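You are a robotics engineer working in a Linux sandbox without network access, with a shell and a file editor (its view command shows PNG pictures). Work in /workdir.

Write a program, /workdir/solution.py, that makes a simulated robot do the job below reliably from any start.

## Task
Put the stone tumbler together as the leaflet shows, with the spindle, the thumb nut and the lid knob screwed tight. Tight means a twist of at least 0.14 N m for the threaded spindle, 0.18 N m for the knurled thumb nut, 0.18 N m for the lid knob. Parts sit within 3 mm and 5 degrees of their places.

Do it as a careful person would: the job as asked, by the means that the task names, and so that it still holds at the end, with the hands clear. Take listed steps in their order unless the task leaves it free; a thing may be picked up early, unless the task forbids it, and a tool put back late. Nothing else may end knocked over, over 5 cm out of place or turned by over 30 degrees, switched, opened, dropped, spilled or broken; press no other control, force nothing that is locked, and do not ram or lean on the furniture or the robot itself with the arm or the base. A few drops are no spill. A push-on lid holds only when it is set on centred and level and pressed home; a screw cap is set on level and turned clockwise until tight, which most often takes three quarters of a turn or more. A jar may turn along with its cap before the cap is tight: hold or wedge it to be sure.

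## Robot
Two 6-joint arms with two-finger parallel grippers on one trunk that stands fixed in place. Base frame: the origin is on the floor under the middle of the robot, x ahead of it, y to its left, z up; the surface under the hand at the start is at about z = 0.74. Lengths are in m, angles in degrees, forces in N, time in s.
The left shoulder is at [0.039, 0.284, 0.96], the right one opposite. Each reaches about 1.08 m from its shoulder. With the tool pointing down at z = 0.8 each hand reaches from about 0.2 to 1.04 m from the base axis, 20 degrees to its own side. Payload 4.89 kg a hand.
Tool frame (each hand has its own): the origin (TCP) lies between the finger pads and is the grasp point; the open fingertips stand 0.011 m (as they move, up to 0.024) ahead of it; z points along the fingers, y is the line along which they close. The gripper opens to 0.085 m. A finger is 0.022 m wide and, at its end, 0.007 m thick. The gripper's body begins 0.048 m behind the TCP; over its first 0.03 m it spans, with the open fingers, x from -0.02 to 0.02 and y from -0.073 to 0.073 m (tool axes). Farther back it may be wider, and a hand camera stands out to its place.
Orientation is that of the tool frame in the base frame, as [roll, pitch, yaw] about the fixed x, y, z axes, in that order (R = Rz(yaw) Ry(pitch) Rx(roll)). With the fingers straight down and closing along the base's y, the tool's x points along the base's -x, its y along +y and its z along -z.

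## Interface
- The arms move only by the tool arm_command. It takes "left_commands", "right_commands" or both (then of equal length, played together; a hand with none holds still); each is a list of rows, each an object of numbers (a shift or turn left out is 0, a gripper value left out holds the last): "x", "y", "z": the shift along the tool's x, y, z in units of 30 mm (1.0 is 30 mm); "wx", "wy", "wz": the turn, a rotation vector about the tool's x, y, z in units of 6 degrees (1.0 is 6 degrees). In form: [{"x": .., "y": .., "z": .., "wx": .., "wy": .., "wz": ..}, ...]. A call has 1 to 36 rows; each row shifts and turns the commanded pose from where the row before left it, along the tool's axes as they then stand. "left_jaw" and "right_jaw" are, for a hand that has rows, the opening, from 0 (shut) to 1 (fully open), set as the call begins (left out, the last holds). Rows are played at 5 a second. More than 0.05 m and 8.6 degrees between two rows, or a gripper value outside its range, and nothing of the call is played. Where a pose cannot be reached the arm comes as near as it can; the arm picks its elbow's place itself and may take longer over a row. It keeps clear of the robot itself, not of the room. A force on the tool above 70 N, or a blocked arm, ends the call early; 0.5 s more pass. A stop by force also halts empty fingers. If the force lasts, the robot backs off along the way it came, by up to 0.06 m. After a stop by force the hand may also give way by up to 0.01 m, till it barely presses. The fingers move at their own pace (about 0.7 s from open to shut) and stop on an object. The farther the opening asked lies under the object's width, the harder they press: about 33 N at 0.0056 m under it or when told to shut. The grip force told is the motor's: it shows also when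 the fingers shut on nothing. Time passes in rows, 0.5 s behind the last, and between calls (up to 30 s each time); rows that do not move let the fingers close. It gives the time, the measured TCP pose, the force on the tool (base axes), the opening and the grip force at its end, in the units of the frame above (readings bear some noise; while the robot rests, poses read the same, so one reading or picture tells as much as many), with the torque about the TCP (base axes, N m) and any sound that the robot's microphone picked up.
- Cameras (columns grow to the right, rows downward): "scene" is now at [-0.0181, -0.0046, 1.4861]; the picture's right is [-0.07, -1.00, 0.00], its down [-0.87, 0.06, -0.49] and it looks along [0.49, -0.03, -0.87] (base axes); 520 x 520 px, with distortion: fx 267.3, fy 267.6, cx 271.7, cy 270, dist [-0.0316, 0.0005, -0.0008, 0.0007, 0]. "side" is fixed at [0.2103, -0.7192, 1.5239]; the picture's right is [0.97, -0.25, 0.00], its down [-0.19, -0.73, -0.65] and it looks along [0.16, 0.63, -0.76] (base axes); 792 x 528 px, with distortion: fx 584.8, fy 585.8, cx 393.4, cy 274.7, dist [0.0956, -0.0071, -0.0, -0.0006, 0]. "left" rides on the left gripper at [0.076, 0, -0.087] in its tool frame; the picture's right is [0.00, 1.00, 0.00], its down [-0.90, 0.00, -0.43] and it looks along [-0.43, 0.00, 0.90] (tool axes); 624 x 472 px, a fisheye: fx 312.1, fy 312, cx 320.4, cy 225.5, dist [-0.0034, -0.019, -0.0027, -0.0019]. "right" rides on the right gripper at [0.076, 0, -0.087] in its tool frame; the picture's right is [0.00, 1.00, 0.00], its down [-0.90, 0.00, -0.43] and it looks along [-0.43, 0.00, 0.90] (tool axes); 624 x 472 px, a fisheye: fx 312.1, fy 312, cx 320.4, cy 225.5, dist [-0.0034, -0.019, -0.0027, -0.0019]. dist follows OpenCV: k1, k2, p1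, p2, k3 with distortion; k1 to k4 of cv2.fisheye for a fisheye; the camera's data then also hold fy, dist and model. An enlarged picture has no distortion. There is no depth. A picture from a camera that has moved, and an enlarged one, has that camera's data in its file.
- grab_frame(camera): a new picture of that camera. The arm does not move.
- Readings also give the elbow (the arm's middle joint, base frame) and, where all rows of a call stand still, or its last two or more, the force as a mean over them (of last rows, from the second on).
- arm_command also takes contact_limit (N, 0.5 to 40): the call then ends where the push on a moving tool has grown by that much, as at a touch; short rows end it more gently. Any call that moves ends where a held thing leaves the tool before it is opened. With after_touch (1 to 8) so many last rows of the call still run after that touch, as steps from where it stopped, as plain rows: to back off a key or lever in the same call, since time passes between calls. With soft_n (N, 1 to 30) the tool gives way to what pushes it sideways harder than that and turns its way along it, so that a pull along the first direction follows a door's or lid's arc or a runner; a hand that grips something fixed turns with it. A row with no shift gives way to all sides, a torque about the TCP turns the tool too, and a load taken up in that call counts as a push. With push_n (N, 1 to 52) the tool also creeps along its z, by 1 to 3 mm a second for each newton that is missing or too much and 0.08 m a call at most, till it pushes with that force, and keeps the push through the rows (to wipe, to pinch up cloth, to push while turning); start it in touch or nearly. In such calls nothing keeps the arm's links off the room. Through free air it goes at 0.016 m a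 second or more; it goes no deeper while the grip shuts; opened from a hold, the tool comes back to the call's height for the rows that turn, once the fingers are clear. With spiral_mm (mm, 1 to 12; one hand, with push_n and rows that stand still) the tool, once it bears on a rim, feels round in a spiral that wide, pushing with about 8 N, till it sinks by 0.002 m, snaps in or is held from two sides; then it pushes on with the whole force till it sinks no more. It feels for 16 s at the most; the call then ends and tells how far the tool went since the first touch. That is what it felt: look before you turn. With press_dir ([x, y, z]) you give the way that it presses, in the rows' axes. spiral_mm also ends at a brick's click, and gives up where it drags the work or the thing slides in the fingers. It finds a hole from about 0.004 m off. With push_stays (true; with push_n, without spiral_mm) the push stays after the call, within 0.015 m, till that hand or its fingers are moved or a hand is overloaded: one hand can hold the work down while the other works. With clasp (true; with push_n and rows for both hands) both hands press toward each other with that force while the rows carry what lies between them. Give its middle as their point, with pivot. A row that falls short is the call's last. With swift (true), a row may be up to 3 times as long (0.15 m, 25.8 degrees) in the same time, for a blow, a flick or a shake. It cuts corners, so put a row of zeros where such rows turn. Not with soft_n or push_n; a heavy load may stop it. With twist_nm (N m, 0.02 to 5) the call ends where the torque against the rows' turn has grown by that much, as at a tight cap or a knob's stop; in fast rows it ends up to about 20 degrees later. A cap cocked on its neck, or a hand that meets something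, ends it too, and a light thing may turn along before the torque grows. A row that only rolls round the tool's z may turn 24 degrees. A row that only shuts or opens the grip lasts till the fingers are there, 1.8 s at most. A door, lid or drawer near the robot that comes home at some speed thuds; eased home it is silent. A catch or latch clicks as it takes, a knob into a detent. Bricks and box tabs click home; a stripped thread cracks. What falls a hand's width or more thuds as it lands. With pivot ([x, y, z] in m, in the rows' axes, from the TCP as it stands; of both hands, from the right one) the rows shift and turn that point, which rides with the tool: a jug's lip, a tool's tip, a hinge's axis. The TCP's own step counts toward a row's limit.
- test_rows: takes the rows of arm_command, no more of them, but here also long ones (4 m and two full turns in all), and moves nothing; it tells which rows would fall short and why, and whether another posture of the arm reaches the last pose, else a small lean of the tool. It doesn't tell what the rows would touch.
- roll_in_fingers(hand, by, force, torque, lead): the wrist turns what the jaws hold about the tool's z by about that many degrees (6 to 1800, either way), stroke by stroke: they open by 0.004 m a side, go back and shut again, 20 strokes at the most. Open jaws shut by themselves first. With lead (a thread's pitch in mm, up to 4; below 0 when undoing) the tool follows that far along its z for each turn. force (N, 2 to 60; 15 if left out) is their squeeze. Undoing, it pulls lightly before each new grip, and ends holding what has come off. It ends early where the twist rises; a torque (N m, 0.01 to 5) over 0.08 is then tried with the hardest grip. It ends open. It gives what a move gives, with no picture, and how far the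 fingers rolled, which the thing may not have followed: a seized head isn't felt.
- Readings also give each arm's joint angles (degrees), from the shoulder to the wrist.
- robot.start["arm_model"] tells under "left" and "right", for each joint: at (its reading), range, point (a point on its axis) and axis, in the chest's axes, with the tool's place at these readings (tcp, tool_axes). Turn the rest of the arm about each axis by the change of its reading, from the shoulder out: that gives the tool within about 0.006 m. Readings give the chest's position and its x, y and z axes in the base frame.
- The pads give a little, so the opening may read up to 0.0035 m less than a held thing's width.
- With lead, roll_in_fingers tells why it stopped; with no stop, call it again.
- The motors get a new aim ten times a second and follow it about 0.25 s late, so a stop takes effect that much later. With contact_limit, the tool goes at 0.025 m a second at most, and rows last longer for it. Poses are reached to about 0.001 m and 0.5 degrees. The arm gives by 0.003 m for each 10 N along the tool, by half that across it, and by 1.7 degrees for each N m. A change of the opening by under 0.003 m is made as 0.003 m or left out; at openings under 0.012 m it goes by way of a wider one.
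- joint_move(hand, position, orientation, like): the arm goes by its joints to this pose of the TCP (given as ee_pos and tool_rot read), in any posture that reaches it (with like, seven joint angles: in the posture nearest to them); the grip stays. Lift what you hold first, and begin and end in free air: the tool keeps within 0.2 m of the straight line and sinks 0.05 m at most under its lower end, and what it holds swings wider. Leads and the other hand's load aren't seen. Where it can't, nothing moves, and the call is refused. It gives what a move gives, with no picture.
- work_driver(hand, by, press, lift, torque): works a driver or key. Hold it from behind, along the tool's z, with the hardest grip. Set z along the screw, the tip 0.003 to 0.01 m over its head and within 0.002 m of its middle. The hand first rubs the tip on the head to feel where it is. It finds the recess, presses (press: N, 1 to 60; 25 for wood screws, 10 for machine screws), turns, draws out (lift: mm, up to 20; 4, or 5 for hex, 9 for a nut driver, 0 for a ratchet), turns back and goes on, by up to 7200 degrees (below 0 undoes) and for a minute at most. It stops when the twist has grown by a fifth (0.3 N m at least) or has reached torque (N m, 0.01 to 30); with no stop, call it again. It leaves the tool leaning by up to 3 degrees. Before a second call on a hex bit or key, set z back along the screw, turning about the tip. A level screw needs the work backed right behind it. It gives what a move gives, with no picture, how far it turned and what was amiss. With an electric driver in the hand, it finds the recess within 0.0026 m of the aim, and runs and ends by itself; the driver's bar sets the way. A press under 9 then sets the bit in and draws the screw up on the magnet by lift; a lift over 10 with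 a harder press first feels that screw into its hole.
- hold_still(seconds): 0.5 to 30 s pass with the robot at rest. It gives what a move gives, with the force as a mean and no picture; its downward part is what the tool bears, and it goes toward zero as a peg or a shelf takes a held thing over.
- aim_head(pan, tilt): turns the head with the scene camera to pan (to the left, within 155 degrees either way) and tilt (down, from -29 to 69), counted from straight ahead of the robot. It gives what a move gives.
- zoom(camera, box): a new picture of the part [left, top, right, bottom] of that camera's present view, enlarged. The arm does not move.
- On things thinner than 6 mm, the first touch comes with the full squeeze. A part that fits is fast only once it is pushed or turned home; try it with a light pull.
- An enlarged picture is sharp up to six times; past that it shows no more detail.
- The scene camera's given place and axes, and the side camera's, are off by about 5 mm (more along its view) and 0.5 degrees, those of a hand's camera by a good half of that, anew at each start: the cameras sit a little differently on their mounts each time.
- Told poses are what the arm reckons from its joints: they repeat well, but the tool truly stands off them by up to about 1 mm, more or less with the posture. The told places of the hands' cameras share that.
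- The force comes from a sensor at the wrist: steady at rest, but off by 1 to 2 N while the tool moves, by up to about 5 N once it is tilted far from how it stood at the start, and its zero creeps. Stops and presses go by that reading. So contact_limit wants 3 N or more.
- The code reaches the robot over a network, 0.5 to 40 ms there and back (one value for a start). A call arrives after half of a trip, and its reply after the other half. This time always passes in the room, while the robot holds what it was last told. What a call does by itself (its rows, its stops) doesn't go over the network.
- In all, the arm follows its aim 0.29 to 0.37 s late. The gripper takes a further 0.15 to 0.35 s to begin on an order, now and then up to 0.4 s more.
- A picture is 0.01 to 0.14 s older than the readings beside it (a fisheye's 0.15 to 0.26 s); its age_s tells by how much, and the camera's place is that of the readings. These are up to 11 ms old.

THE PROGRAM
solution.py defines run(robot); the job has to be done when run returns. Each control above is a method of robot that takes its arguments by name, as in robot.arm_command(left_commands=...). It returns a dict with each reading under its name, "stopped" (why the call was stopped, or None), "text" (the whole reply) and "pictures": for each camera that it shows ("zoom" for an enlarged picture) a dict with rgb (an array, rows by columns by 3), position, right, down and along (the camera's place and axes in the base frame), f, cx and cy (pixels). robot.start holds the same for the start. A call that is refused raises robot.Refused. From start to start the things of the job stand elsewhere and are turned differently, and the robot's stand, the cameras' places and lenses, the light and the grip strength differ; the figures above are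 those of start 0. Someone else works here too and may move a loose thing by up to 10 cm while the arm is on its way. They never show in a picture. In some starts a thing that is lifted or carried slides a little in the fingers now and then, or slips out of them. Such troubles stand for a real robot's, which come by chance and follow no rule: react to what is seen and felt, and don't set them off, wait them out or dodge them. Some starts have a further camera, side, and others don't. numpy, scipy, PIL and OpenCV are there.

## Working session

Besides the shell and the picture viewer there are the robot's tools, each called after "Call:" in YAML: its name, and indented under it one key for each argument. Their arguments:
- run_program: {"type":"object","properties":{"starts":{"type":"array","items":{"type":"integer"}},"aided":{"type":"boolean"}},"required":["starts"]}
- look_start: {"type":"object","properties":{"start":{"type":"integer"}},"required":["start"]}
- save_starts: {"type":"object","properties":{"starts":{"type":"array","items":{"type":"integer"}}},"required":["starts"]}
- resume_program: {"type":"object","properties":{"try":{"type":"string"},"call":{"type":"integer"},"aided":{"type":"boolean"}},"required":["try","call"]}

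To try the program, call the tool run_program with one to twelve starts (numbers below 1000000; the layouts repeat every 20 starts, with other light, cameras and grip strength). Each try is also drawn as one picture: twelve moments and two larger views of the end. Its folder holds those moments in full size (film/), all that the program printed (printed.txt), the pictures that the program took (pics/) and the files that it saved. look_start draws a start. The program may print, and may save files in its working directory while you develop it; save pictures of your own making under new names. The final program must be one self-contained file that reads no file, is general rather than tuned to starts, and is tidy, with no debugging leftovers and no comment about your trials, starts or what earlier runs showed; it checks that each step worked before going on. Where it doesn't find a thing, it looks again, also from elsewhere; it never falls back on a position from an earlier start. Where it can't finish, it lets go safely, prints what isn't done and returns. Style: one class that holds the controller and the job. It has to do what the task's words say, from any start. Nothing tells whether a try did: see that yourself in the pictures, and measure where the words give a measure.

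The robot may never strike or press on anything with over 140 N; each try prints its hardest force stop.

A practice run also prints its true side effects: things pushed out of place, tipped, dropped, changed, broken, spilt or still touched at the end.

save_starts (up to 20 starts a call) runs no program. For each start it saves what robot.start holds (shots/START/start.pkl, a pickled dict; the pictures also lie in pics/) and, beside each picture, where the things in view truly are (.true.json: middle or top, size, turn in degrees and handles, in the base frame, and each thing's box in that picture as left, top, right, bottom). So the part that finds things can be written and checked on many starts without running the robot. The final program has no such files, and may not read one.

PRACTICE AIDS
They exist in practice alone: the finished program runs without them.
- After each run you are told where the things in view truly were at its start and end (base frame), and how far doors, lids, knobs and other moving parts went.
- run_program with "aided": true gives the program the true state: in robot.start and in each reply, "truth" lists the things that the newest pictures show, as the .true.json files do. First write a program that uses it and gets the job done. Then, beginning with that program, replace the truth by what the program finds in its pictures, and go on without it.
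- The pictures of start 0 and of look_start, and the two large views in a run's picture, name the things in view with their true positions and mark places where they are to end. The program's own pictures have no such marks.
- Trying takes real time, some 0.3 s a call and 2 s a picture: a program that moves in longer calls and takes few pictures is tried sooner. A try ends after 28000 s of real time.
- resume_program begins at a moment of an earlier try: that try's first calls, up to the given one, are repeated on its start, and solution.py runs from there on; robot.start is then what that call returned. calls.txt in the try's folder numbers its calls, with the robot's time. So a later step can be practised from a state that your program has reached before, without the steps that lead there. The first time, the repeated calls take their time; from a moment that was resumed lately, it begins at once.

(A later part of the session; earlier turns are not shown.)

View /workdir/my/m1.png

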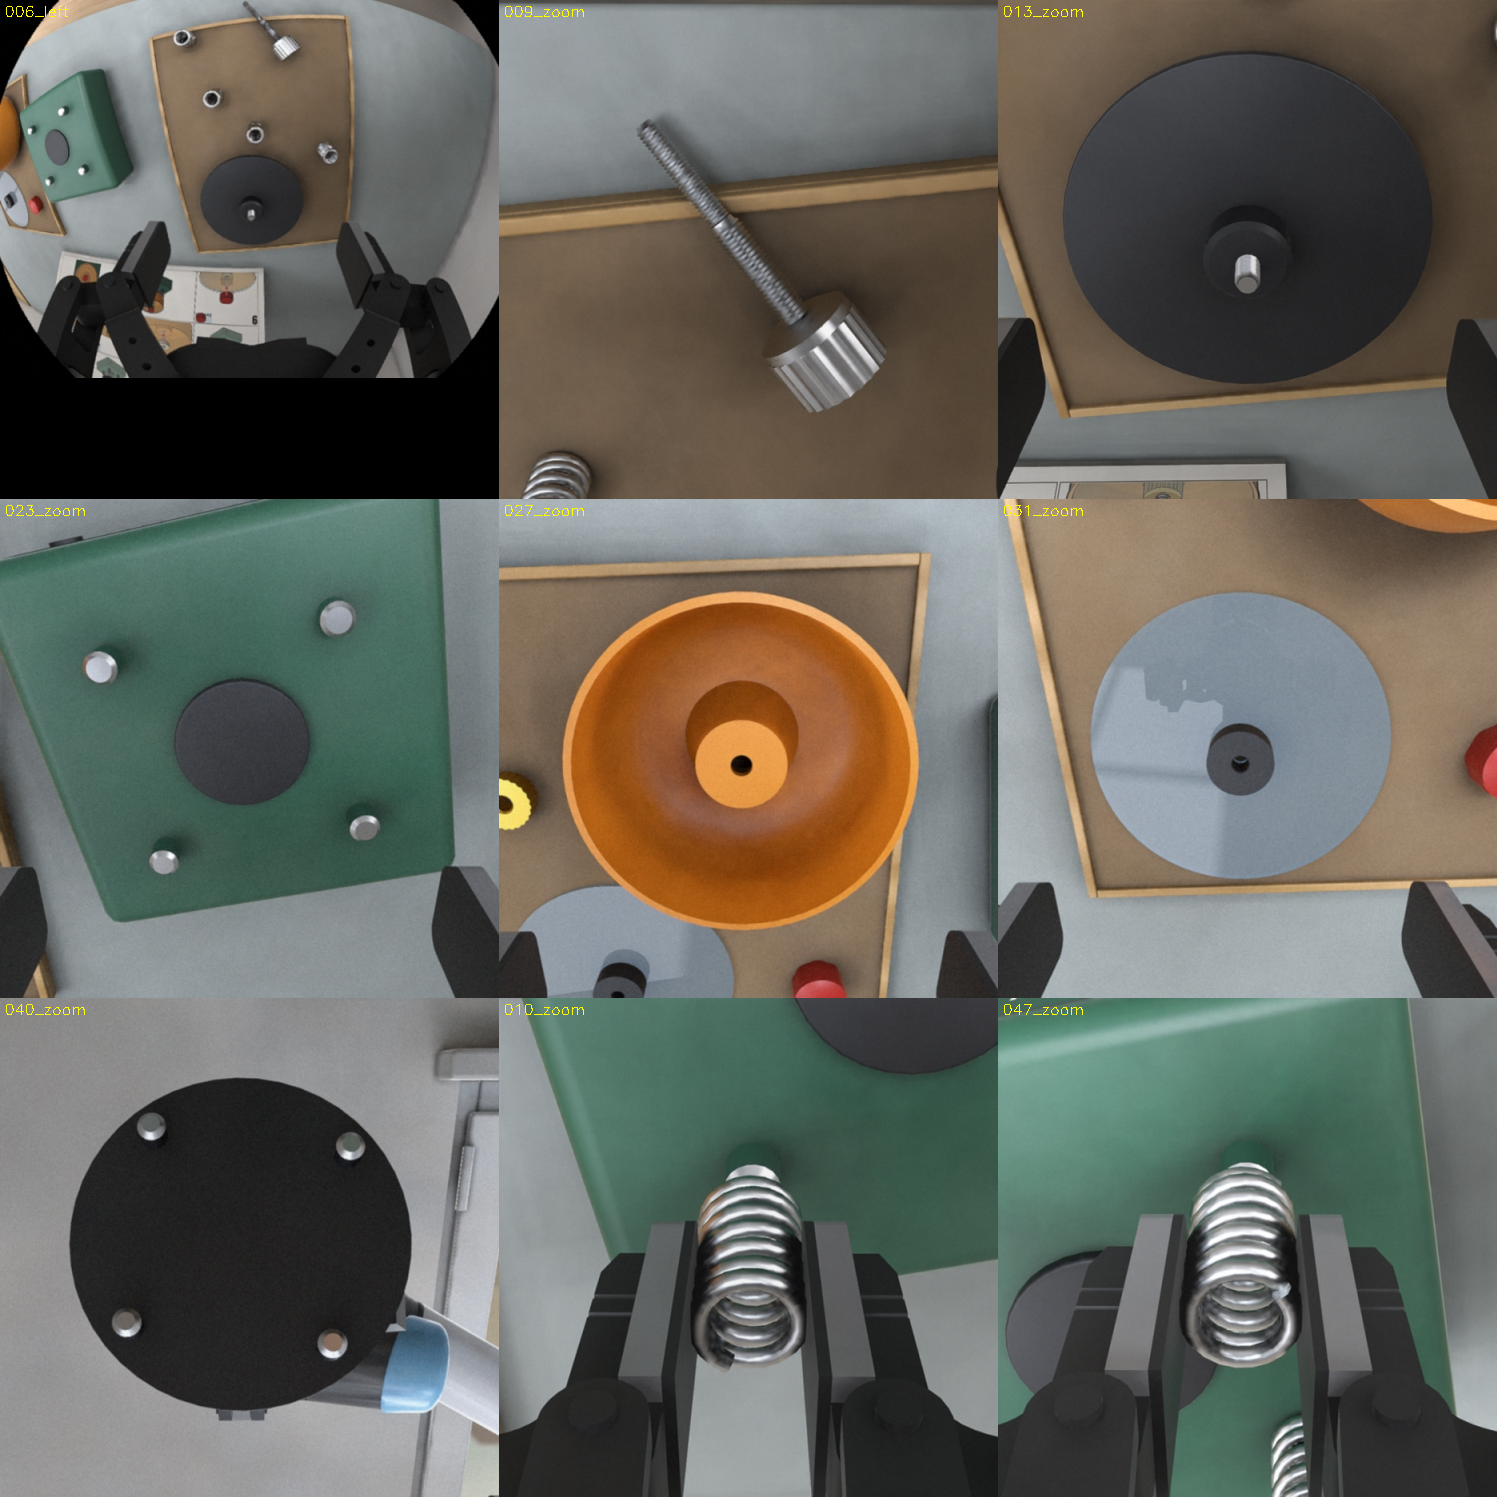

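View /workdir/my/m2.png

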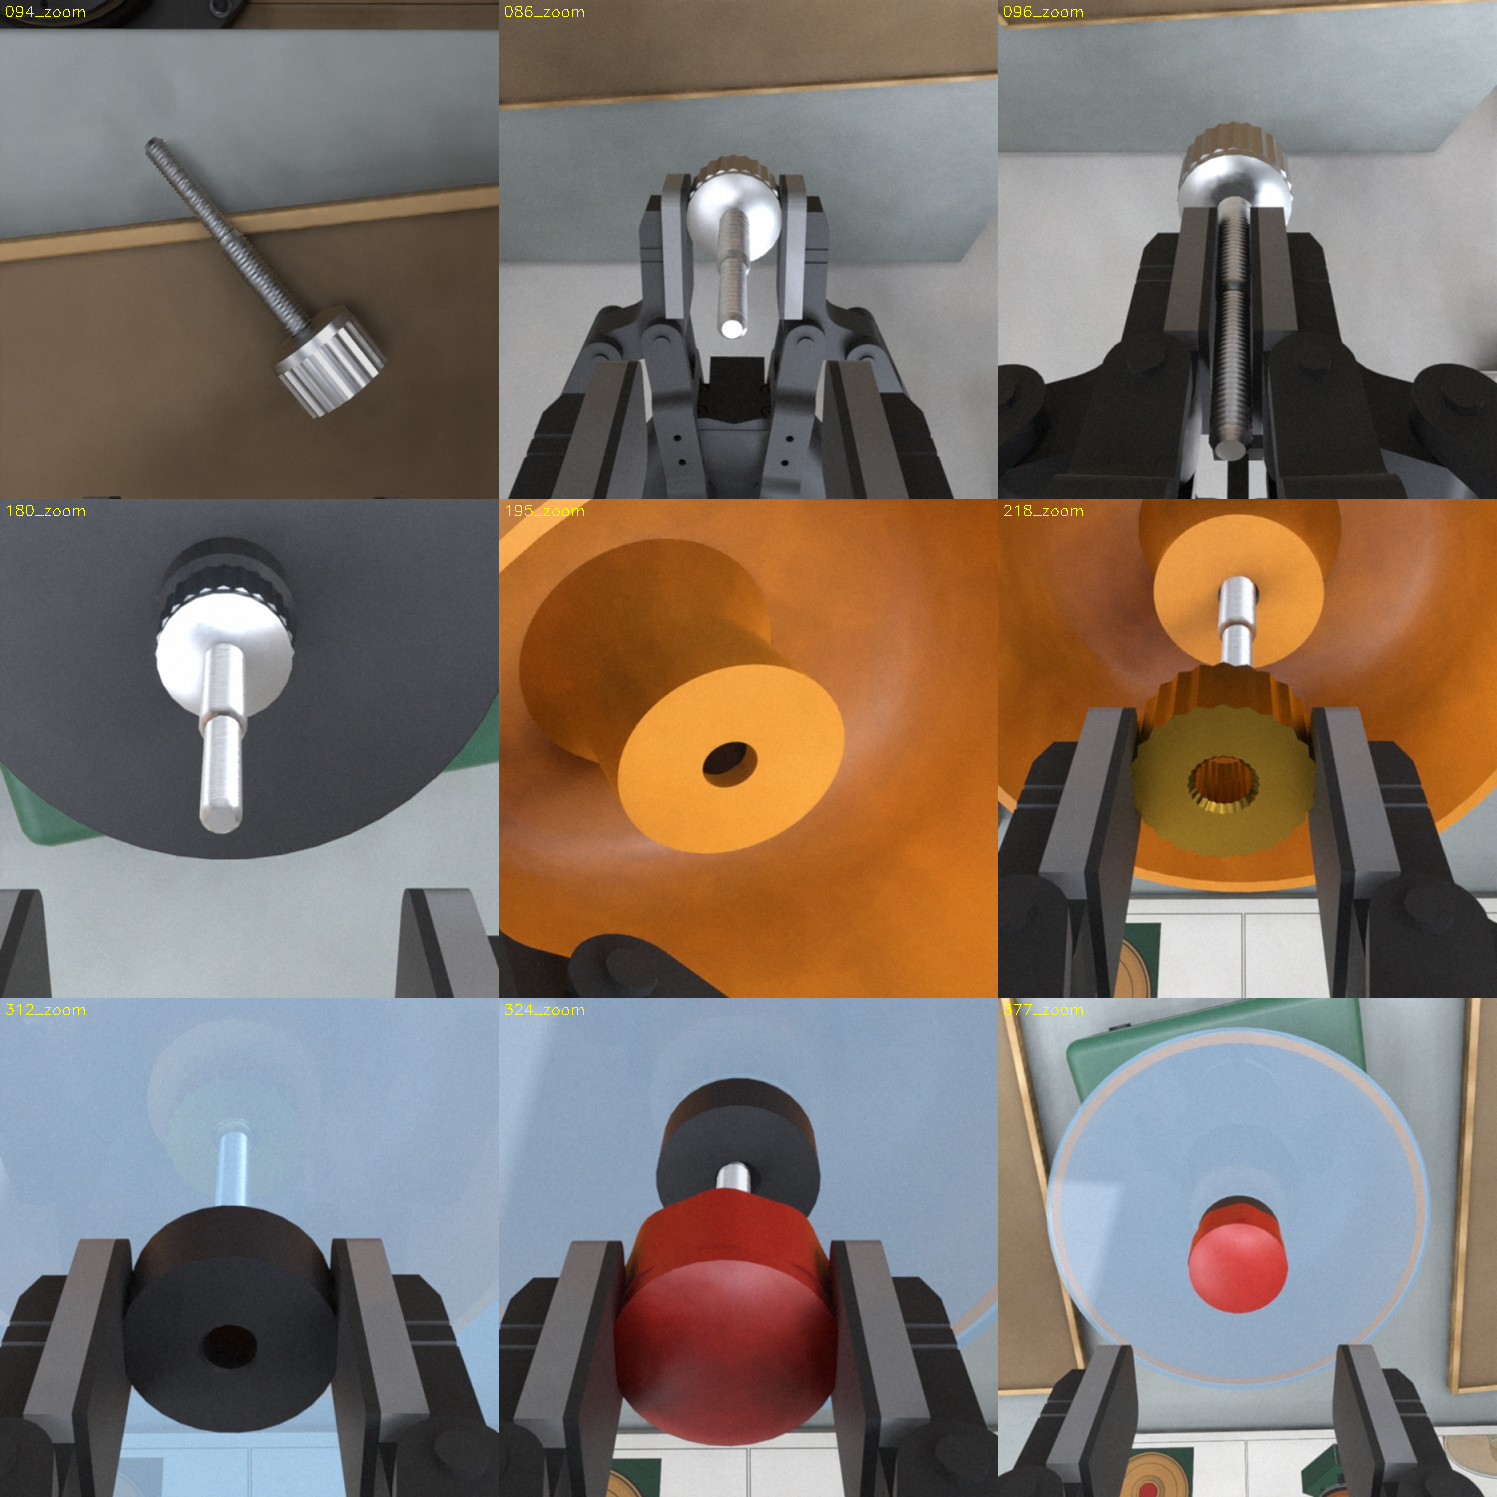

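```bash
cd /workdir; for r in 007 008 009 010; do echo == $r; cut -c1-260 runs/${r}_start0/printed.txt | tail -22 | head -18; done; tail -12 runs/009_start0/calls.txt | cut -c1-250; python3 dev/kin.py
```

```text
== 007
right_grip_width: 0.0076
right_finger_force: 32.9
right_joint angles: [32.3, 22.4, 0.0, 116.1, 166.4, 53.5, -48.3]
right_elbow: [0.193, -0.3271, 1.3528]
left joints allow a turn about the tool's z of: [70.0, -280.0]
chest position: [-0.0001, 0.0, 0.9599]
chest axes: [[1.0, 0.0, 0.0], [0.0, 1.0, 0.0], [0.0, 0.0, 1.0]]
head pan, tilt: [-3.9, 60.3]
#23 go left [0.42   0.2266 0.9566] err [-0.8    -0.4685  0.2315] ang 0.30 F [-1.3, 1.3, 1.0] M [-0.09, -0.13, 0.13] w 0.0507 0.1 None J [-18.1, -11.7, 0.0, 135.5, 106.2, 48.0, -114.8]
#24 pic right
#25 zoom right [209, 190, 436, 361] 2.44 times; it has an f, cx and cy of its own
#26 zoom left [223, 173, 418, 321] 2.99 times; it has an f, cx and cy of its own
[{'name': 'threaded spindle', 'centre': [0.419, 0.146, 0.922], 'size': [0.027, 0.027, 0.082], 'yaw': 103.0, 'tilt': 46, 'foot_top_z': [0.882, 0.961]}] (array([0.4195, 0.1357, 0.9334]), array([[-0.0025, -1.    , -0.001 ],
       [-0.7108,  0.001 ,  0.7034],
       [-0.7034,  0.0025, -0.7108]]))
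#27 go left [0.4  0.35 1.  ] err [-0.3 -0.2  0.1] ang 0.30 F [0.4, 0.0, 0.0] M [-0.01, 0.08, -0.01] w 0.0507 0.0 None J [-10.9, -21.4, 0.0, 128.2, 106.8, 90.2, -11.1]
#28 go right [0.393 0.05  0.98 ] err [-0.3 -0.7  0.4] ang 0.30 F [0.2, 0.0, -1.2] M [0.01, 0.01, -0.01] w 0.0076 32.6 None J [41.3, 13.4, 0.0, 99.1, 112.4, 90.2, 41.3]
#29 go right [ 0.393 -0.04   0.98 ] err [-0.1 -0.5  0.2] ang 0.22 F [0.3, 0.2, -1.1] M [-0.04, 0.05, 0.0] w 0.0076 33.1 None J [33.5, 4.1, 0.0, 110.2, 114.2, 90.2, 33.4]
== 008
chest axes: [[1.0, 0.0, 0.0], [0.0, 1.0, 0.0], [0.0, 0.0, 1.0]]
head pan, tilt: [-3.9, 60.3]
fingers rolled: 0.0
strokes: 0
stopped: the jaws are shut, and hold nothing
#10 pic side
    threaded spindle [0.348, 0.081, 0.755] 149.0 107 | deck [0.393, -0.04, 0.844] -79.0 base [0.392, -0.04, 0.775] -79.0
#11 roll {'by': 360, 'force': 15, 'lead': 1.25, 'torque': 0.07} {'stopped': 'the jaws are shut, and hold nothing', 'time_s': 122.8, 'right_ee_pos': [0.3926, -0.0398, 0.8913], 'right_tool_rot': [-179.7, 0.0, -179.9], 'right_force': [0.4, -0.3, -0.1], 'right_mea
#12 pic side
    threaded spindle [0.348, 0.081, 0.755] 149.0 107 | deck [0.393, -0.04, 0.844] -79.0 base [0.392, -0.04, 0.775] -79.0
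#13 roll {'by': 360, 'force': 15, 'lead': 1.25, 'torque': 0.07} {'stopped': 'the jaws are shut, and hold nothing', 'time_s': 125.0, 'right_ee_pos': [0.3926, -0.0398, 0.8913], 'right_tool_rot': [-179.7, 0.0, -179.9], 'right_force': [0.1, -0.3, 0.0], 'right_mean
#14 pic side
    threaded spindle [0.348, 0.081, 0.755] 149.0 107 | deck [0.393, -0.04, 0.844] -79.0 base [0.392, -0.04, 0.775] -79.0
#15 roll {'by': 360, 'force': 15, 'lead': 1.25, 'torque': 0.07} {'stopped': 'the jaws are shut, and hold nothing', 'time_s': 127.2, 'right_ee_pos': [0.3926, -0.0398, 0.8913], 'right_tool_rot': [-179.7, 0.0, -179.9], 'right_force': [0.1, -0.2, 0.0], 'right_mean
#16 pic side
    threaded spindle [0.348, 0.081, 0.755] 149.0 107 | deck [0.393, -0.04, 0.844] -79.0 base [0.392, -0.04, 0.775] -79.0
#17 roll {'by': 360, 'force': 15, 'lead': 1.25, 'torque': 0.07} {'stopped': 'the jaws are shut, and hold nothing', 'time_s': 129.4, 'right_ee_pos': [0.3926, -0.0398, 0.8913], 'right_tool_rot': [-179.7, 0.0, -179.9], 'right_force': [0.2, -0.2, 0.0], 'right_mean
#18 pic side
== 009
left_moment: [-0.04, 0.03, -0.02]
left_grip_width: 0.0496
left_finger_force: 0.0
left_joint angles: [-10.7, -21.1, 0.0, 128.0, 106.6, 90.4, -10.9]
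left_elbow: [-0.089, 0.3849, 1.3561]
right_ee_pos: [0.4098, 0.1021, 0.9515]
right_tool_rot: [169.9, 27.8, -129.7]
right_force: [1.0, -1.1, -1.1]
right_moment: [0.21, 0.14, 0.11]
right_grip_width: 0.0
right_finger_force: 26.7
right_joint angles: [37.6, 14.4, 0.0, 115.6, 155.2, 74.2, -11.7]
right_elbow: [0.1391, -0.35, 1.3722]
right joints allow a turn about the tool's z of: [180.0, -160.0]
chest position: [0.0, 0.0, 0.9599]
chest axes: [[1.0, 0.0, -0.0001], [0.0, 1.0, 0.0], [0.0001, 0.0, 1.0]]
head pan, tilt: [-3.9, 60.3]
heard: thud
== 010
chest position: [-0.0001, 0.0, 0.9599]
chest axes: [[1.0, 0.0, 0.0], [0.0, 1.0, 0.0], [0.0, 0.0, 1.0]]
head pan, tilt: [-3.9, 60.3]
fingers rolled: 360.0
strokes: 4
#28 pic side
    threaded spindle [0.393, -0.039, 0.9] 13.0 0 | deck [0.393, -0.039, 0.844] -79.0 base [0.392, -0.04, 0.775] -79.0
#29 roll {'by': 360, 'force': 15, 'lead': 1.25, 'torque': 0.07} [None, 179.3, [0.3919, -0.04, 0.9138], [-179.8, 0.5, 180.0], [-0.2, -0.3, -0.2], [0.05, -0.04, -0.02], 0.0137, 0.1, 360.0, 4]
#30 pic side
    threaded spindle [0.392, -0.04, 0.899] 16.0 0 | deck [0.392, -0.04, 0.844] -79.0 base [0.392, -0.04, 0.775] -79.0
#31 roll {'by': 360, 'force': 15, 'lead': 1.25, 'torque': 0.07} [None, 211.6, [0.3914, -0.0398, 0.9129], [-179.8, 0.7, -179.8], [-0.1, -0.5, -0.5], [0.07, -0.03, -0.01], 0.0137, 0.0, 360.0, 4]
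#32 pic side
    threaded spindle [0.392, -0.039, 0.898] 18.0 0 | deck [0.392, -0.039, 0.844] -79.0 base [0.392, -0.04, 0.775] -79.0
#33 roll {'by': 360, 'force': 15, 'lead': 1.25, 'torque': 0.07} [None, 243.3, [0.3909, -0.04, 0.9124], [179.8, 0.9, 179.9], [-0.3, -0.4, -0.5], [0.06, -0.05, 0.01], 0.0137, 0.0, 360.0, 4]
#34 pic side
    threaded spindle [0.392, -0.04, 0.897] 19.0 0 | deck [0.392, -0.04, 0.844] -80.0 base [0.392, -0.04, 0.775] -79.0
#35 roll {'by': 360, 'force': 15, 'lead': 1.25, 'torque': 0.07} [None, 274.1, [0.3899, -0.0399, 0.9123], [179.8, 1.0, -179.9], [0.1, -0.1, -0.5], [0.01, 0.0, -0.01], 0.0137, 0.1, 360.0, 4]
#36 pic side
75 104.2 s arm_command
76 104.2 s grab_frame
77 104.2 s zoom
78 104.3 s zoom
79 107.5 s arm_command
80 107.6 s grab_frame
81 107.6 s grab_frame
82 107.6 s grab_frame
83 107.7 s grab_frame
84 109.8 s arm_command
85 112.0 s arm_command
86 112.1 s grab_frame
{'left': {'at': [8.67, -0.6, 0.0, 98.73, 98.05, 89.97, 8.68], 'range': [[-170.0, 170.0], [-95.0, 112.0], [0.0, 0.0], [2.0, 164.0], [-66.0, 273.0], [-170.0, 170.0], [-175.0, 175.0]], 'point': [[0.06, 0.42, 0.0], [0.0392, 0.2836, 0.0], [0.0392, 0.2836, 0.0], [0.0545, 0.4138, 0.425], [0.4381, 0.3553, 0.3696], [0.419, 0.2297, 0.3696], [0.5177, 0.2146, 0.2694]], 'axis': [[0.0, 0.0, -1.0], [0.1507, 0.9886, 0.0], [0.0, 0.0, 0.0], [0.1507, 0.9886, 0.0], [-0.1507, -0.9886, 0.0], [0.9886, -0.1507, -0.0014], [0.0014, 0.0002, 1.0]], 'slides': [False, False, False, False, False, False, False], 'tcp': [0.5175, 0.2146, 0.1274], 'tool_axes': [[-1.0, -0.0003, 0.0014], [-0.0003, 1.0, -0.0002], [-0.0014, -0.0002, -1.0]]}, 'right': {'at': [15.13, 6.1, 0.0, 90.88, 96.82, 89.76, 15.27], 'range': [[-170.0, 170.0], [-95.0, 112.0], [0.0, 0.0], [2.0, 164.0], [-66.0, 273.0], [-170.0, 170.0], [-175.0, 175.0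]], 'point': [[0.06, -0.42, 0.0], [0.024, -0.2868, 0.0], [0.024, -0.2868, 0.0], [0.1018, -0.4015, 0.4226], [0.4774, -0.2999, 0.3749], [0.4443, -0.1773, 0.3749], [0.5404, -0.1509, 0.2747]], 'axis': [[0.0, 0.0, 1.0], [-0.2609, 0.9654, 0.0], [0.0, 0.0, 0.0], [-0.2609, 0.9654, 0.0], [0.2609, -0.9654, 0.0], [-0.9653, -0.2609, 0.0028], [-0.0038, 0.0033, -1.0]], 'slides': [False, False, False, False, False, False, False], 'tcp': [0.5399, -0.1504, 0.1326], 'tool_axes': [[-1.0, 0.0024, 0.0038], [0.0024, 1.0, 0.0033], [-0.0038, 0.0033, -1.0]]}}
(array([0.5174, 0.2146, 1.0873]), array([[-1.    , -0.0003, -0.0014],
       [-0.0003,  1.    , -0.0002],
       [ 0.0014, -0.0002, -1.    ]]))
(array([0.5519, 0.286 , 1.1429]), array([[-1.    , -0.0001,  0.    ],
       [-0.0001,  1.    ,  0.0001],
       [-0.    ,  0.0001, -1.    ]]), array([[0.0599, 0.42  , 0.9599],
       [0.0599, 0.282 , 0.9599],
       [0.0598, 0.413 , 1.3849],
       [0.4518, 0.413 , 1.385 ],
       [0.4519, 0.286 , 1.385 ],
       [0.5519, 0.286 , 1.2849]]))
(array([ 0.5398, -0.1504,  1.0925]), array([[-1.    ,  0.0024, -0.0038],
       [ 0.0024,  1.    ,  0.0033],
       [ 0.0038,  0.0033, -1.    ]]))
(array([ 0.552 , -0.286 ,  1.1428]), array([[-1.    , -0.0001, -0.    ],
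       [-0.    ,  1.    , -0.    ],
       [ 0.    , -0.    , -1.    ]]), array([[ 0.0599, -0.42  ,  0.9599],
       [ 0.0599, -0.282 ,  0.9599],
       [ 0.0599, -0.413 ,  1.3849],
       [ 0.4519, -0.413 ,  1.3848],
       [ 0.452 , -0.286 ,  1.3848],
       [ 0.5519, -0.286 ,  1.2849]]))
(array([0.3685, 0.2068, 0.889 ]), array([[-0.7488,  0.0019,  0.6628],
       [ 0.0004,  1.    , -0.0024],
       [-0.6628, -0.0016, -0.7488]]), array([[0.0599, 0.42  , 0.9599],
       [0.0038, 0.294 , 0.9599],
       [0.0882, 0.3998, 1.3836],
       [0.1887, 0.355 , 1.0074],
       [0.137 , 0.2389, 1.0074],
       [0.2743, 0.2071, 0.9954]]), array([[ 0.    ,  0.    , -1.    ],
       [ 0.4067,  0.9136,  0.    ],
       [ 0.4067,  0.9136, -0.    ],
       [-0.4067, -0.9136, -0.    ],
       [ 0.71  , -0.3161,  0.6293],
       [-0.6628,  0.0024,  0.7488]]))
```

```bash
cd /workdir; cut -c1-200 runs/006_start0/printed.txt | head -40; cut -c1-150 runs/005_start0/printed.txt | head -50
```

```text
#1 pic left
#2 pic right
#3 pic scene
#4 pic side
#5 go right [ 0.42 -0.3   1.05] err [0.4 0.3 0.2] ang 0.14 F [-0.2, -0.5, 0.2] M [0.07, -0.03, -0.02] w 0.0851 0.1 None J [-2.2, -17.8, 0.0, 118.5, 100.6, 89.9, -2.1]
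#6 go left [0.35 0.2  0.95] err [0.5 0.1 0.1] ang 0.22 F [0.5, 0.1, 0.4] M [-0.03, 0.06, -0.02] w 0.0501 0.1 None J [15.4, -15.1, 0.0, 132.1, 117.0, 89.8, 15.3]
#7 go left [0.35 0.2  0.95] err [-0.3  0.   0.1] ang 0.52 F [0.1, 0.4, 0.0] M [-0.07, 0.01, -0.02] w 0.0501 0.0 None J [15.9, -14.9, 0.0, 131.9, 116.8, 90.4, 15.8]
#8 go left [0.35 0.2  0.95] err [0.3 0.2 0.2] ang 0.17 F [0.2, 0.8, 0.0] M [-0.11, 0.03, -0.01] w 0.0501 0.1 None J [15.5, -15.0, 0.0, 132.0, 116.9, 89.9, 15.5]
[0.3506 0.2002 0.9501] [-180.0, -0.1, 179.9]
zero row [0.3506 0.2002 0.9501] [-180.0, -0.1, 179.9]
zero row [0.3506 0.2002 0.9501] [-180.0, -0.1, 179.9]
zero row [0.3506 0.2002 0.9501] [-180.0, -0.1, 179.9]
zero row [0.3506 0.2002 0.9501] [-180.0, -0.1, 179.9]
0.3mm [0.3498 0.2002 0.9502] [-180.0, -0.1, 179.9]
0.3mm [0.3499 0.2002 0.9502] [-180.0, -0.1, 179.9]
0.3mm [0.3499 0.2002 0.9502] [-180.0, -0.1, 179.9]
0.3mm [0.3489 0.2002 0.9502] [-180.0, -0.1, 179.9]
down [0.3491 0.2    0.9204] [-180.0, -0.2, 179.9]
up [0.3487 0.1999 0.9501] [-179.9, 0.1, 179.9]
down [0.3493 0.2001 0.9203] [-179.9, 0.1, 179.9]
up [0.349  0.2001 0.9503] [-179.9, 0.2, 179.9]
down [0.349  0.1999 0.9202] [-179.9, 0.1, 179.9]
up [0.3486 0.2    0.9506] [-179.9, 0.2, 179.9]
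{'name': 'threaded spindle', 'centre': [0.277, 0.224, 0.758], 'size': [0.027, 0.027, 0.082], 'yaw': 178.0, 'tilt': 100, 'foot_top_z': [0.735, 0.78]}
#24 go left [0.317 0.224 0.838] err [ 0.2  0.  -0.2] ang 0.17 F [0.8, 0.1, 0.6] M [-0.02, 0.11, -0.01] w 0.0501 0.1 None J [12.7, -7.6, 0.0, 147.8, 140.1, 89.9, 12.6]
#25 zoom left [209, 69, 428, 235] 2.47 times; it has an f, cx and cy of its own
#26 go left [0.277 0.184 0.838] err [-0.2 -0.4  0.1] ang 0.14 F [0.2, -0.1, 0.2] M [0.01, 0.02, 0.0] w 0.0501 0.0 None J [22.7, -8.2, 0.0, 148.3, 140.1, 89.9, -67.2]
#27 zoom left [210, 68, 428, 234] 2.48 times; it has an f, cx and cy of its own
#1 go right [ 0.42 -0.3   1.05] err [-0.1 -0.1 -0.2] ang 0.24 F [0.1, -0.3, 0.3] M [0.04, 0.0, 0.0] w 0.0851 0.1 None J [-2.4, -18.0, 0.0, 118.6, 100.
#2 go left [0.418 0.295 0.88 ] err [-0.2  0.2 -0.4] ang 0.36 F [1.1, -0.3, 0.5] M [0.05, 0.18, -0.01] w 0.0403 0.1 None J [-1.6, -5.0, 0.0, 136.8, 131
#3 go left [0.418 0.295 0.787] err [0.3 0.  0.4] ang 0.36 F [0.4, 0.2, 0.5] M [-0.05, 0.06, -0.01] w 0.0403 0.0 None J [-1.2, 10.4, 0.0, 142.6, 153.2,
#4 jaw left 0.0 0.0176 32.9 [0.4183 0.295  0.7874] F [0.7, 0.3, 0.5] None
#5 go left [0.418 0.295 0.89 ] err [-0.4  0.7 -0.4] ang 0.20 F [0.4, 0.4, -0.1] M [-0.07, 0.02, -0.04] w 0.0176 33.2 None J [-1.7, -6.4, 0.0, 136.1, 1
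#6 go left [ 0.4366 -0.0701  0.89  ] err [ 0.0474 -1.1489 -1.    ] ang 0.10 F [1.0, 0.5, 0.0] M [-0.1, 0.14, -0.03] w 0.0176 33.4 None J [40.0, 24.5, 
#7 go left [ 0.4366 -0.0701  0.856 ] err [0.4474 0.3511 0.5   ] ang 0.32 F [0.3, -0.1, 0.2] M [0.02, 0.06, -0.01] w 0.0176 32.6 None J [40.0, 27.1, 0.
#8 zoom left [225, 198, 409, 336] 3.14 times; it has an f, cx and cy of its own
#9 go left [ 0.4366 -0.0701  0.83  ] err [0.9474 0.5511 7.9   ] ang 0.14 F [0.5, 0.4, 0.4] M [-0.05, 0.04, 0.0] w 0.0176 32.4 stopped in row 12 (left 
#10 jaw left 0.035 0.0347 0.1 [ 0.4375 -0.0696  0.8379] F [0.3, 0.1, 0.2] None
#11 go left [ 0.4366 -0.0701  0.89  ] err [-0.4526  0.4511  0.6   ] ang 0.28 F [0.3, 0.2, -0.3] M [-0.03, 0.04, -0.02] w 0.0347 0.1 None J [39.9, 24.4
#12 go left [0.288 0.137 0.88 ] err [-0.5 -0.4 -1.5] ang 0.20 F [0.2, 0.1, -0.3] M [-0.02, 0.02, -0.02] w 0.0395 0.1 None J [29.5, -7.4, 0.0, 139.2, 1
#13 go left [0.288 0.137 0.787] err [ 0.5  0.  -0.2] ang 0.25 F [0.4, 0.1, 0.4] M [-0.03, 0.04, -0.03] w 0.0395 0.1 None J [29.5, 8.6, 0.0, 144.8, 153
#14 jaw left 0.0 0.0188 33.0 [0.2883 0.1369 0.7879] F [0.4, 0.4, 0.0] None
#15 go left [0.288 0.137 0.89 ] err [ 0.1 -0.4  0. ] ang 0.20 F [0.1, 0.7, -0.5] M [-0.1, 0.01, -0.02] w 0.0188 31.7 None J [29.5, -8.8, 0.0, 138.0, 1
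#16 go left [ 0.3619 -0.0846  0.89  ] err [ 0.5511  0.3526 -1.3   ] ang 0.25 F [0.0, 0.3, -0.3] M [-0.04, -0.01, -0.02] w 0.0188 32.9 None J [45.8, 21
#17 go left [ 0.3619 -0.0846  0.856 ] err [ 0.6511  0.2526 -0.4   ] ang 0.22 F [0.7, 0.0, 0.2] M [-0.02, 0.11, -0.02] w 0.0188 32.4 None J [46.0, 23.8
#18 zoom left [225, 198, 410, 338] 3.12 times; it has an f, cx and cy of its own
#19 go left [ 0.3619 -0.0846  0.83  ] err [-0.1489  0.3526  8.9   ] ang 0.20 F [1.1, 0.7, 0.3] M [-0.01, 0.02, -0.01] w 0.0188 32.8 stopped in row 11 
#20 jaw left 0.035 0.0356 0.0 [ 0.3617 -0.0854  0.8388] F [0.2, -0.1, 0.7] None
#21 go left [ 0.3619 -0.0846  0.89  ] err [-0.2489  1.3526  0.3   ] ang 0.30 F [0.2, 0.2, 0.4] M [0.0, 0.03, -0.03] w 0.0356 0.0 None J [45.8, 20.8, 0
#22 go left [0.355 0.167 0.88 ] err [-1.2 -0.9 -0.6] ang 0.28 F [0.4, -0.1, -0.3] M [0.01, 0.06, -0.02] w 0.0403 0.0 None J [20.6, -3.7, 0.0, 135.9, 1
#23 go left [0.355 0.167 0.787] err [ 0.6 -0.5  0.1] ang 0.28 F [0.3, 0.4, 0.3] M [-0.07, 0.04, -0.02] w 0.0403 0.1 None J [20.6, 11.5, 0.0, 140.8, 15
#24 jaw left 0.0 0.0176 32.7 [0.3557 0.1665 0.7871] F [0.3, 0.4, 0.5] None
#25 go left [0.355 0.167 0.89 ] err [-0.6  0.6 -0.9] ang 0.28 F [0.3, 0.4, 0.0] M [-0.06, 0.04, -0.04] w 0.0176 32.1 None J [20.5, -4.7, 0.0, 134.7, 1
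#26 go left [0.4221 0.0046 0.89  ] err [ 0.2489 -0.5526  1.4   ] ang 0.32 F [0.1, 0.3, 0.0] M [-0.06, 0.01, -0.01] w 0.0176 33.0 None J [34.8, 16.4, 0
#27 go left [0.4221 0.0046 0.856 ] err [0.2489 0.6474 0.3   ] ang 0.32 F [0.5, 0.2, 0.1] M [-0.05, 0.05, 0.0] w 0.0176 32.7 None J [34.7, 19.5, 0.0, 1
#28 zoom left [225, 198, 409, 337] 3.14 times; it has an f, cx and cy of its own
#29 go left [0.4221 0.0046 0.83  ] err [0.2489 0.7474 8.    ] ang 0.22 F [0.7, 0.5, 1.2] M [-0.11, 0.06, -0.01] w 0.0176 32.6 stopped in row 12 (left 
#30 jaw left 0.035 0.0347 0.0 [0.4223 0.0053 0.838 ] F [0.2, 0.7, 0.7] None
#31 go left [0.4221 0.0046 0.89  ] err [-0.0511  0.0474  0.1   ] ang 0.22 F [0.3, -0.2, 0.3] M [0.02, 0.04, -0.04] w 0.0347 0.1 None J [34.8, 16.6, 0.
#32 go left [0.395 0.211 0.88 ] err [ 0.7 -0.2 -0.5] ang 0.32 F [0.7, 0.2, 0.3] M [-0.05, 0.11, -0.01] w 0.0395 0.1 None J [12.2, -2.3, 0.0, 134.4, 13
#33 go left [0.395 0.211 0.787] err [ 0.5 -0.4  0.4] ang 0.36 F [0.3, -0.1, 0.7] M [0.0, 0.03, -0.02] w 0.0395 0.0 None J [12.0, 11.9, 0.0, 140.3, 152
#34 jaw left 0.0 0.0188 32.7 [0.3952 0.2107 0.7871] F [0.3, 0.2, 0.1] None
#35 go left [0.395 0.211 0.89 ] err [-0.2 -0.2 -0.1] ang 0.22 F [0.8, 0.4, -0.3] M [-0.06, 0.1, -0.03] w 0.0188 32.9 None J [12.2, -4.0, 0.0, 134.0, 1
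#36 go left [ 0.3474 -0.0099  0.89  ] err [ 0.5526 -0.2511 -0.1   ] ang 0.20 F [0.7, 0.3, 0.1] M [-0.05, 0.11, -0.02] w 0.0188 32.5 None J [41.1, 12.6
#37 go left [ 0.3474 -0.0099  0.856 ] err [-0.5474 -0.3511  0.2   ] ang 0.14 F [0.0, 0.2, 0.3] M [-0.04, 0.0, -0.03] w 0.0188 32.7 None J [41.2, 15.8,
#38 zoom left [228, 200, 411, 339] 3.15 times; it has an f, cx and cy of its own
#39 go left [ 0.3474 -0.0099  0.83  ] err [0.0526 0.0489 8.1   ] ang 0.22 F [0.7, 0.0, 1.1] M [-0.04, 0.07, -0.01] w 0.0188 32.9 stopped in row 13 (le
#40 jaw left 0.035 0.0347 0.0 [ 0.3475 -0.0099  0.8381] F [0.4, 0.3, 0.4] None
#41 go left [ 0.3474 -0.0099  0.89  ] err [-1.1474 -0.1511  0.2   ] ang 0.45 F [0.5, -0.1, -0.2] M [-0.01, 0.07, -0.02] w 0.0347 0.1 None J [41.5, 12.
#42 zoom side [326, 186, 466, 280] 5.59 times; it has an f, cx and cy of its own
[{'name': 'coil spring', 'centre': [0.436, -0.07, 0.816], 'size': [0.019, 0.019, 0.032], 'yaw': -23.0, 'tilt': 0, 'foot_top_z': [0.8, 0.832]}, {'name'
#43 go left [0.49  0.207 0.88 ] err [-0.5  0.9 -1. ] ang 0.22 F [0.6, -0.4, 0.3] M [0.04, 0.06, 0.0] w 0.0496 0.0 None J [10.0, 8.8, 0.0, 122.6, 131.6
#44 go left [0.49  0.207 0.791] err [-0.6 -0.5  0.6] ang 0.40 F [0.9, 0.3, 0.2] M [-0.05, 0.12, -0.01] w 0.0496 0.0 None J [10.2, 19.8, 0.0, 126.4, 14
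#45 jaw left 0 0.0297 32.9 [0.4897 0.2065 0.7916] F [0.6, 0.1, 1.1] None
#46 go left [0.49  0.207 0.9  ] err [-0.6 -0.2 -0.2] ang 0.14 F [0.6, 0.1, -1.2] M [-0.03, 0.07, -0.03] w 0.0297 32.1 None J [10.1, 6.9, 0.0, 120.9, 1
#47 go left [ 0.392 -0.04   0.9  ] err [ 0.7 -0.4 -1.5] ang 0.40 F [0.4, 0.2, -1.1] M [-0.06, 0.06, -0.02] w 0.0297 31.9 None J [40.6, 18.0, 0.0, 106.
#48 go left [ 0.392 -0.04   0.88 ] err [ 0.5 -0.4  0.8] ang 0.41 F [0.1, 0.6, -0.8] M [-0.11, 0.02, 0.0] w 0.0297 32.3 None J [40.4, 19.2, 0.0, 108.4,
#49 go left [ 0.392 -0.04   0.85 ] err [ 0.4  0.5 14.6] ang 0.14 F [0.5, -0.1, 0.7] M [-0.02, 0.06, 0.01] w 0.0297 32.7 stopped in row 12 (left hand):
```

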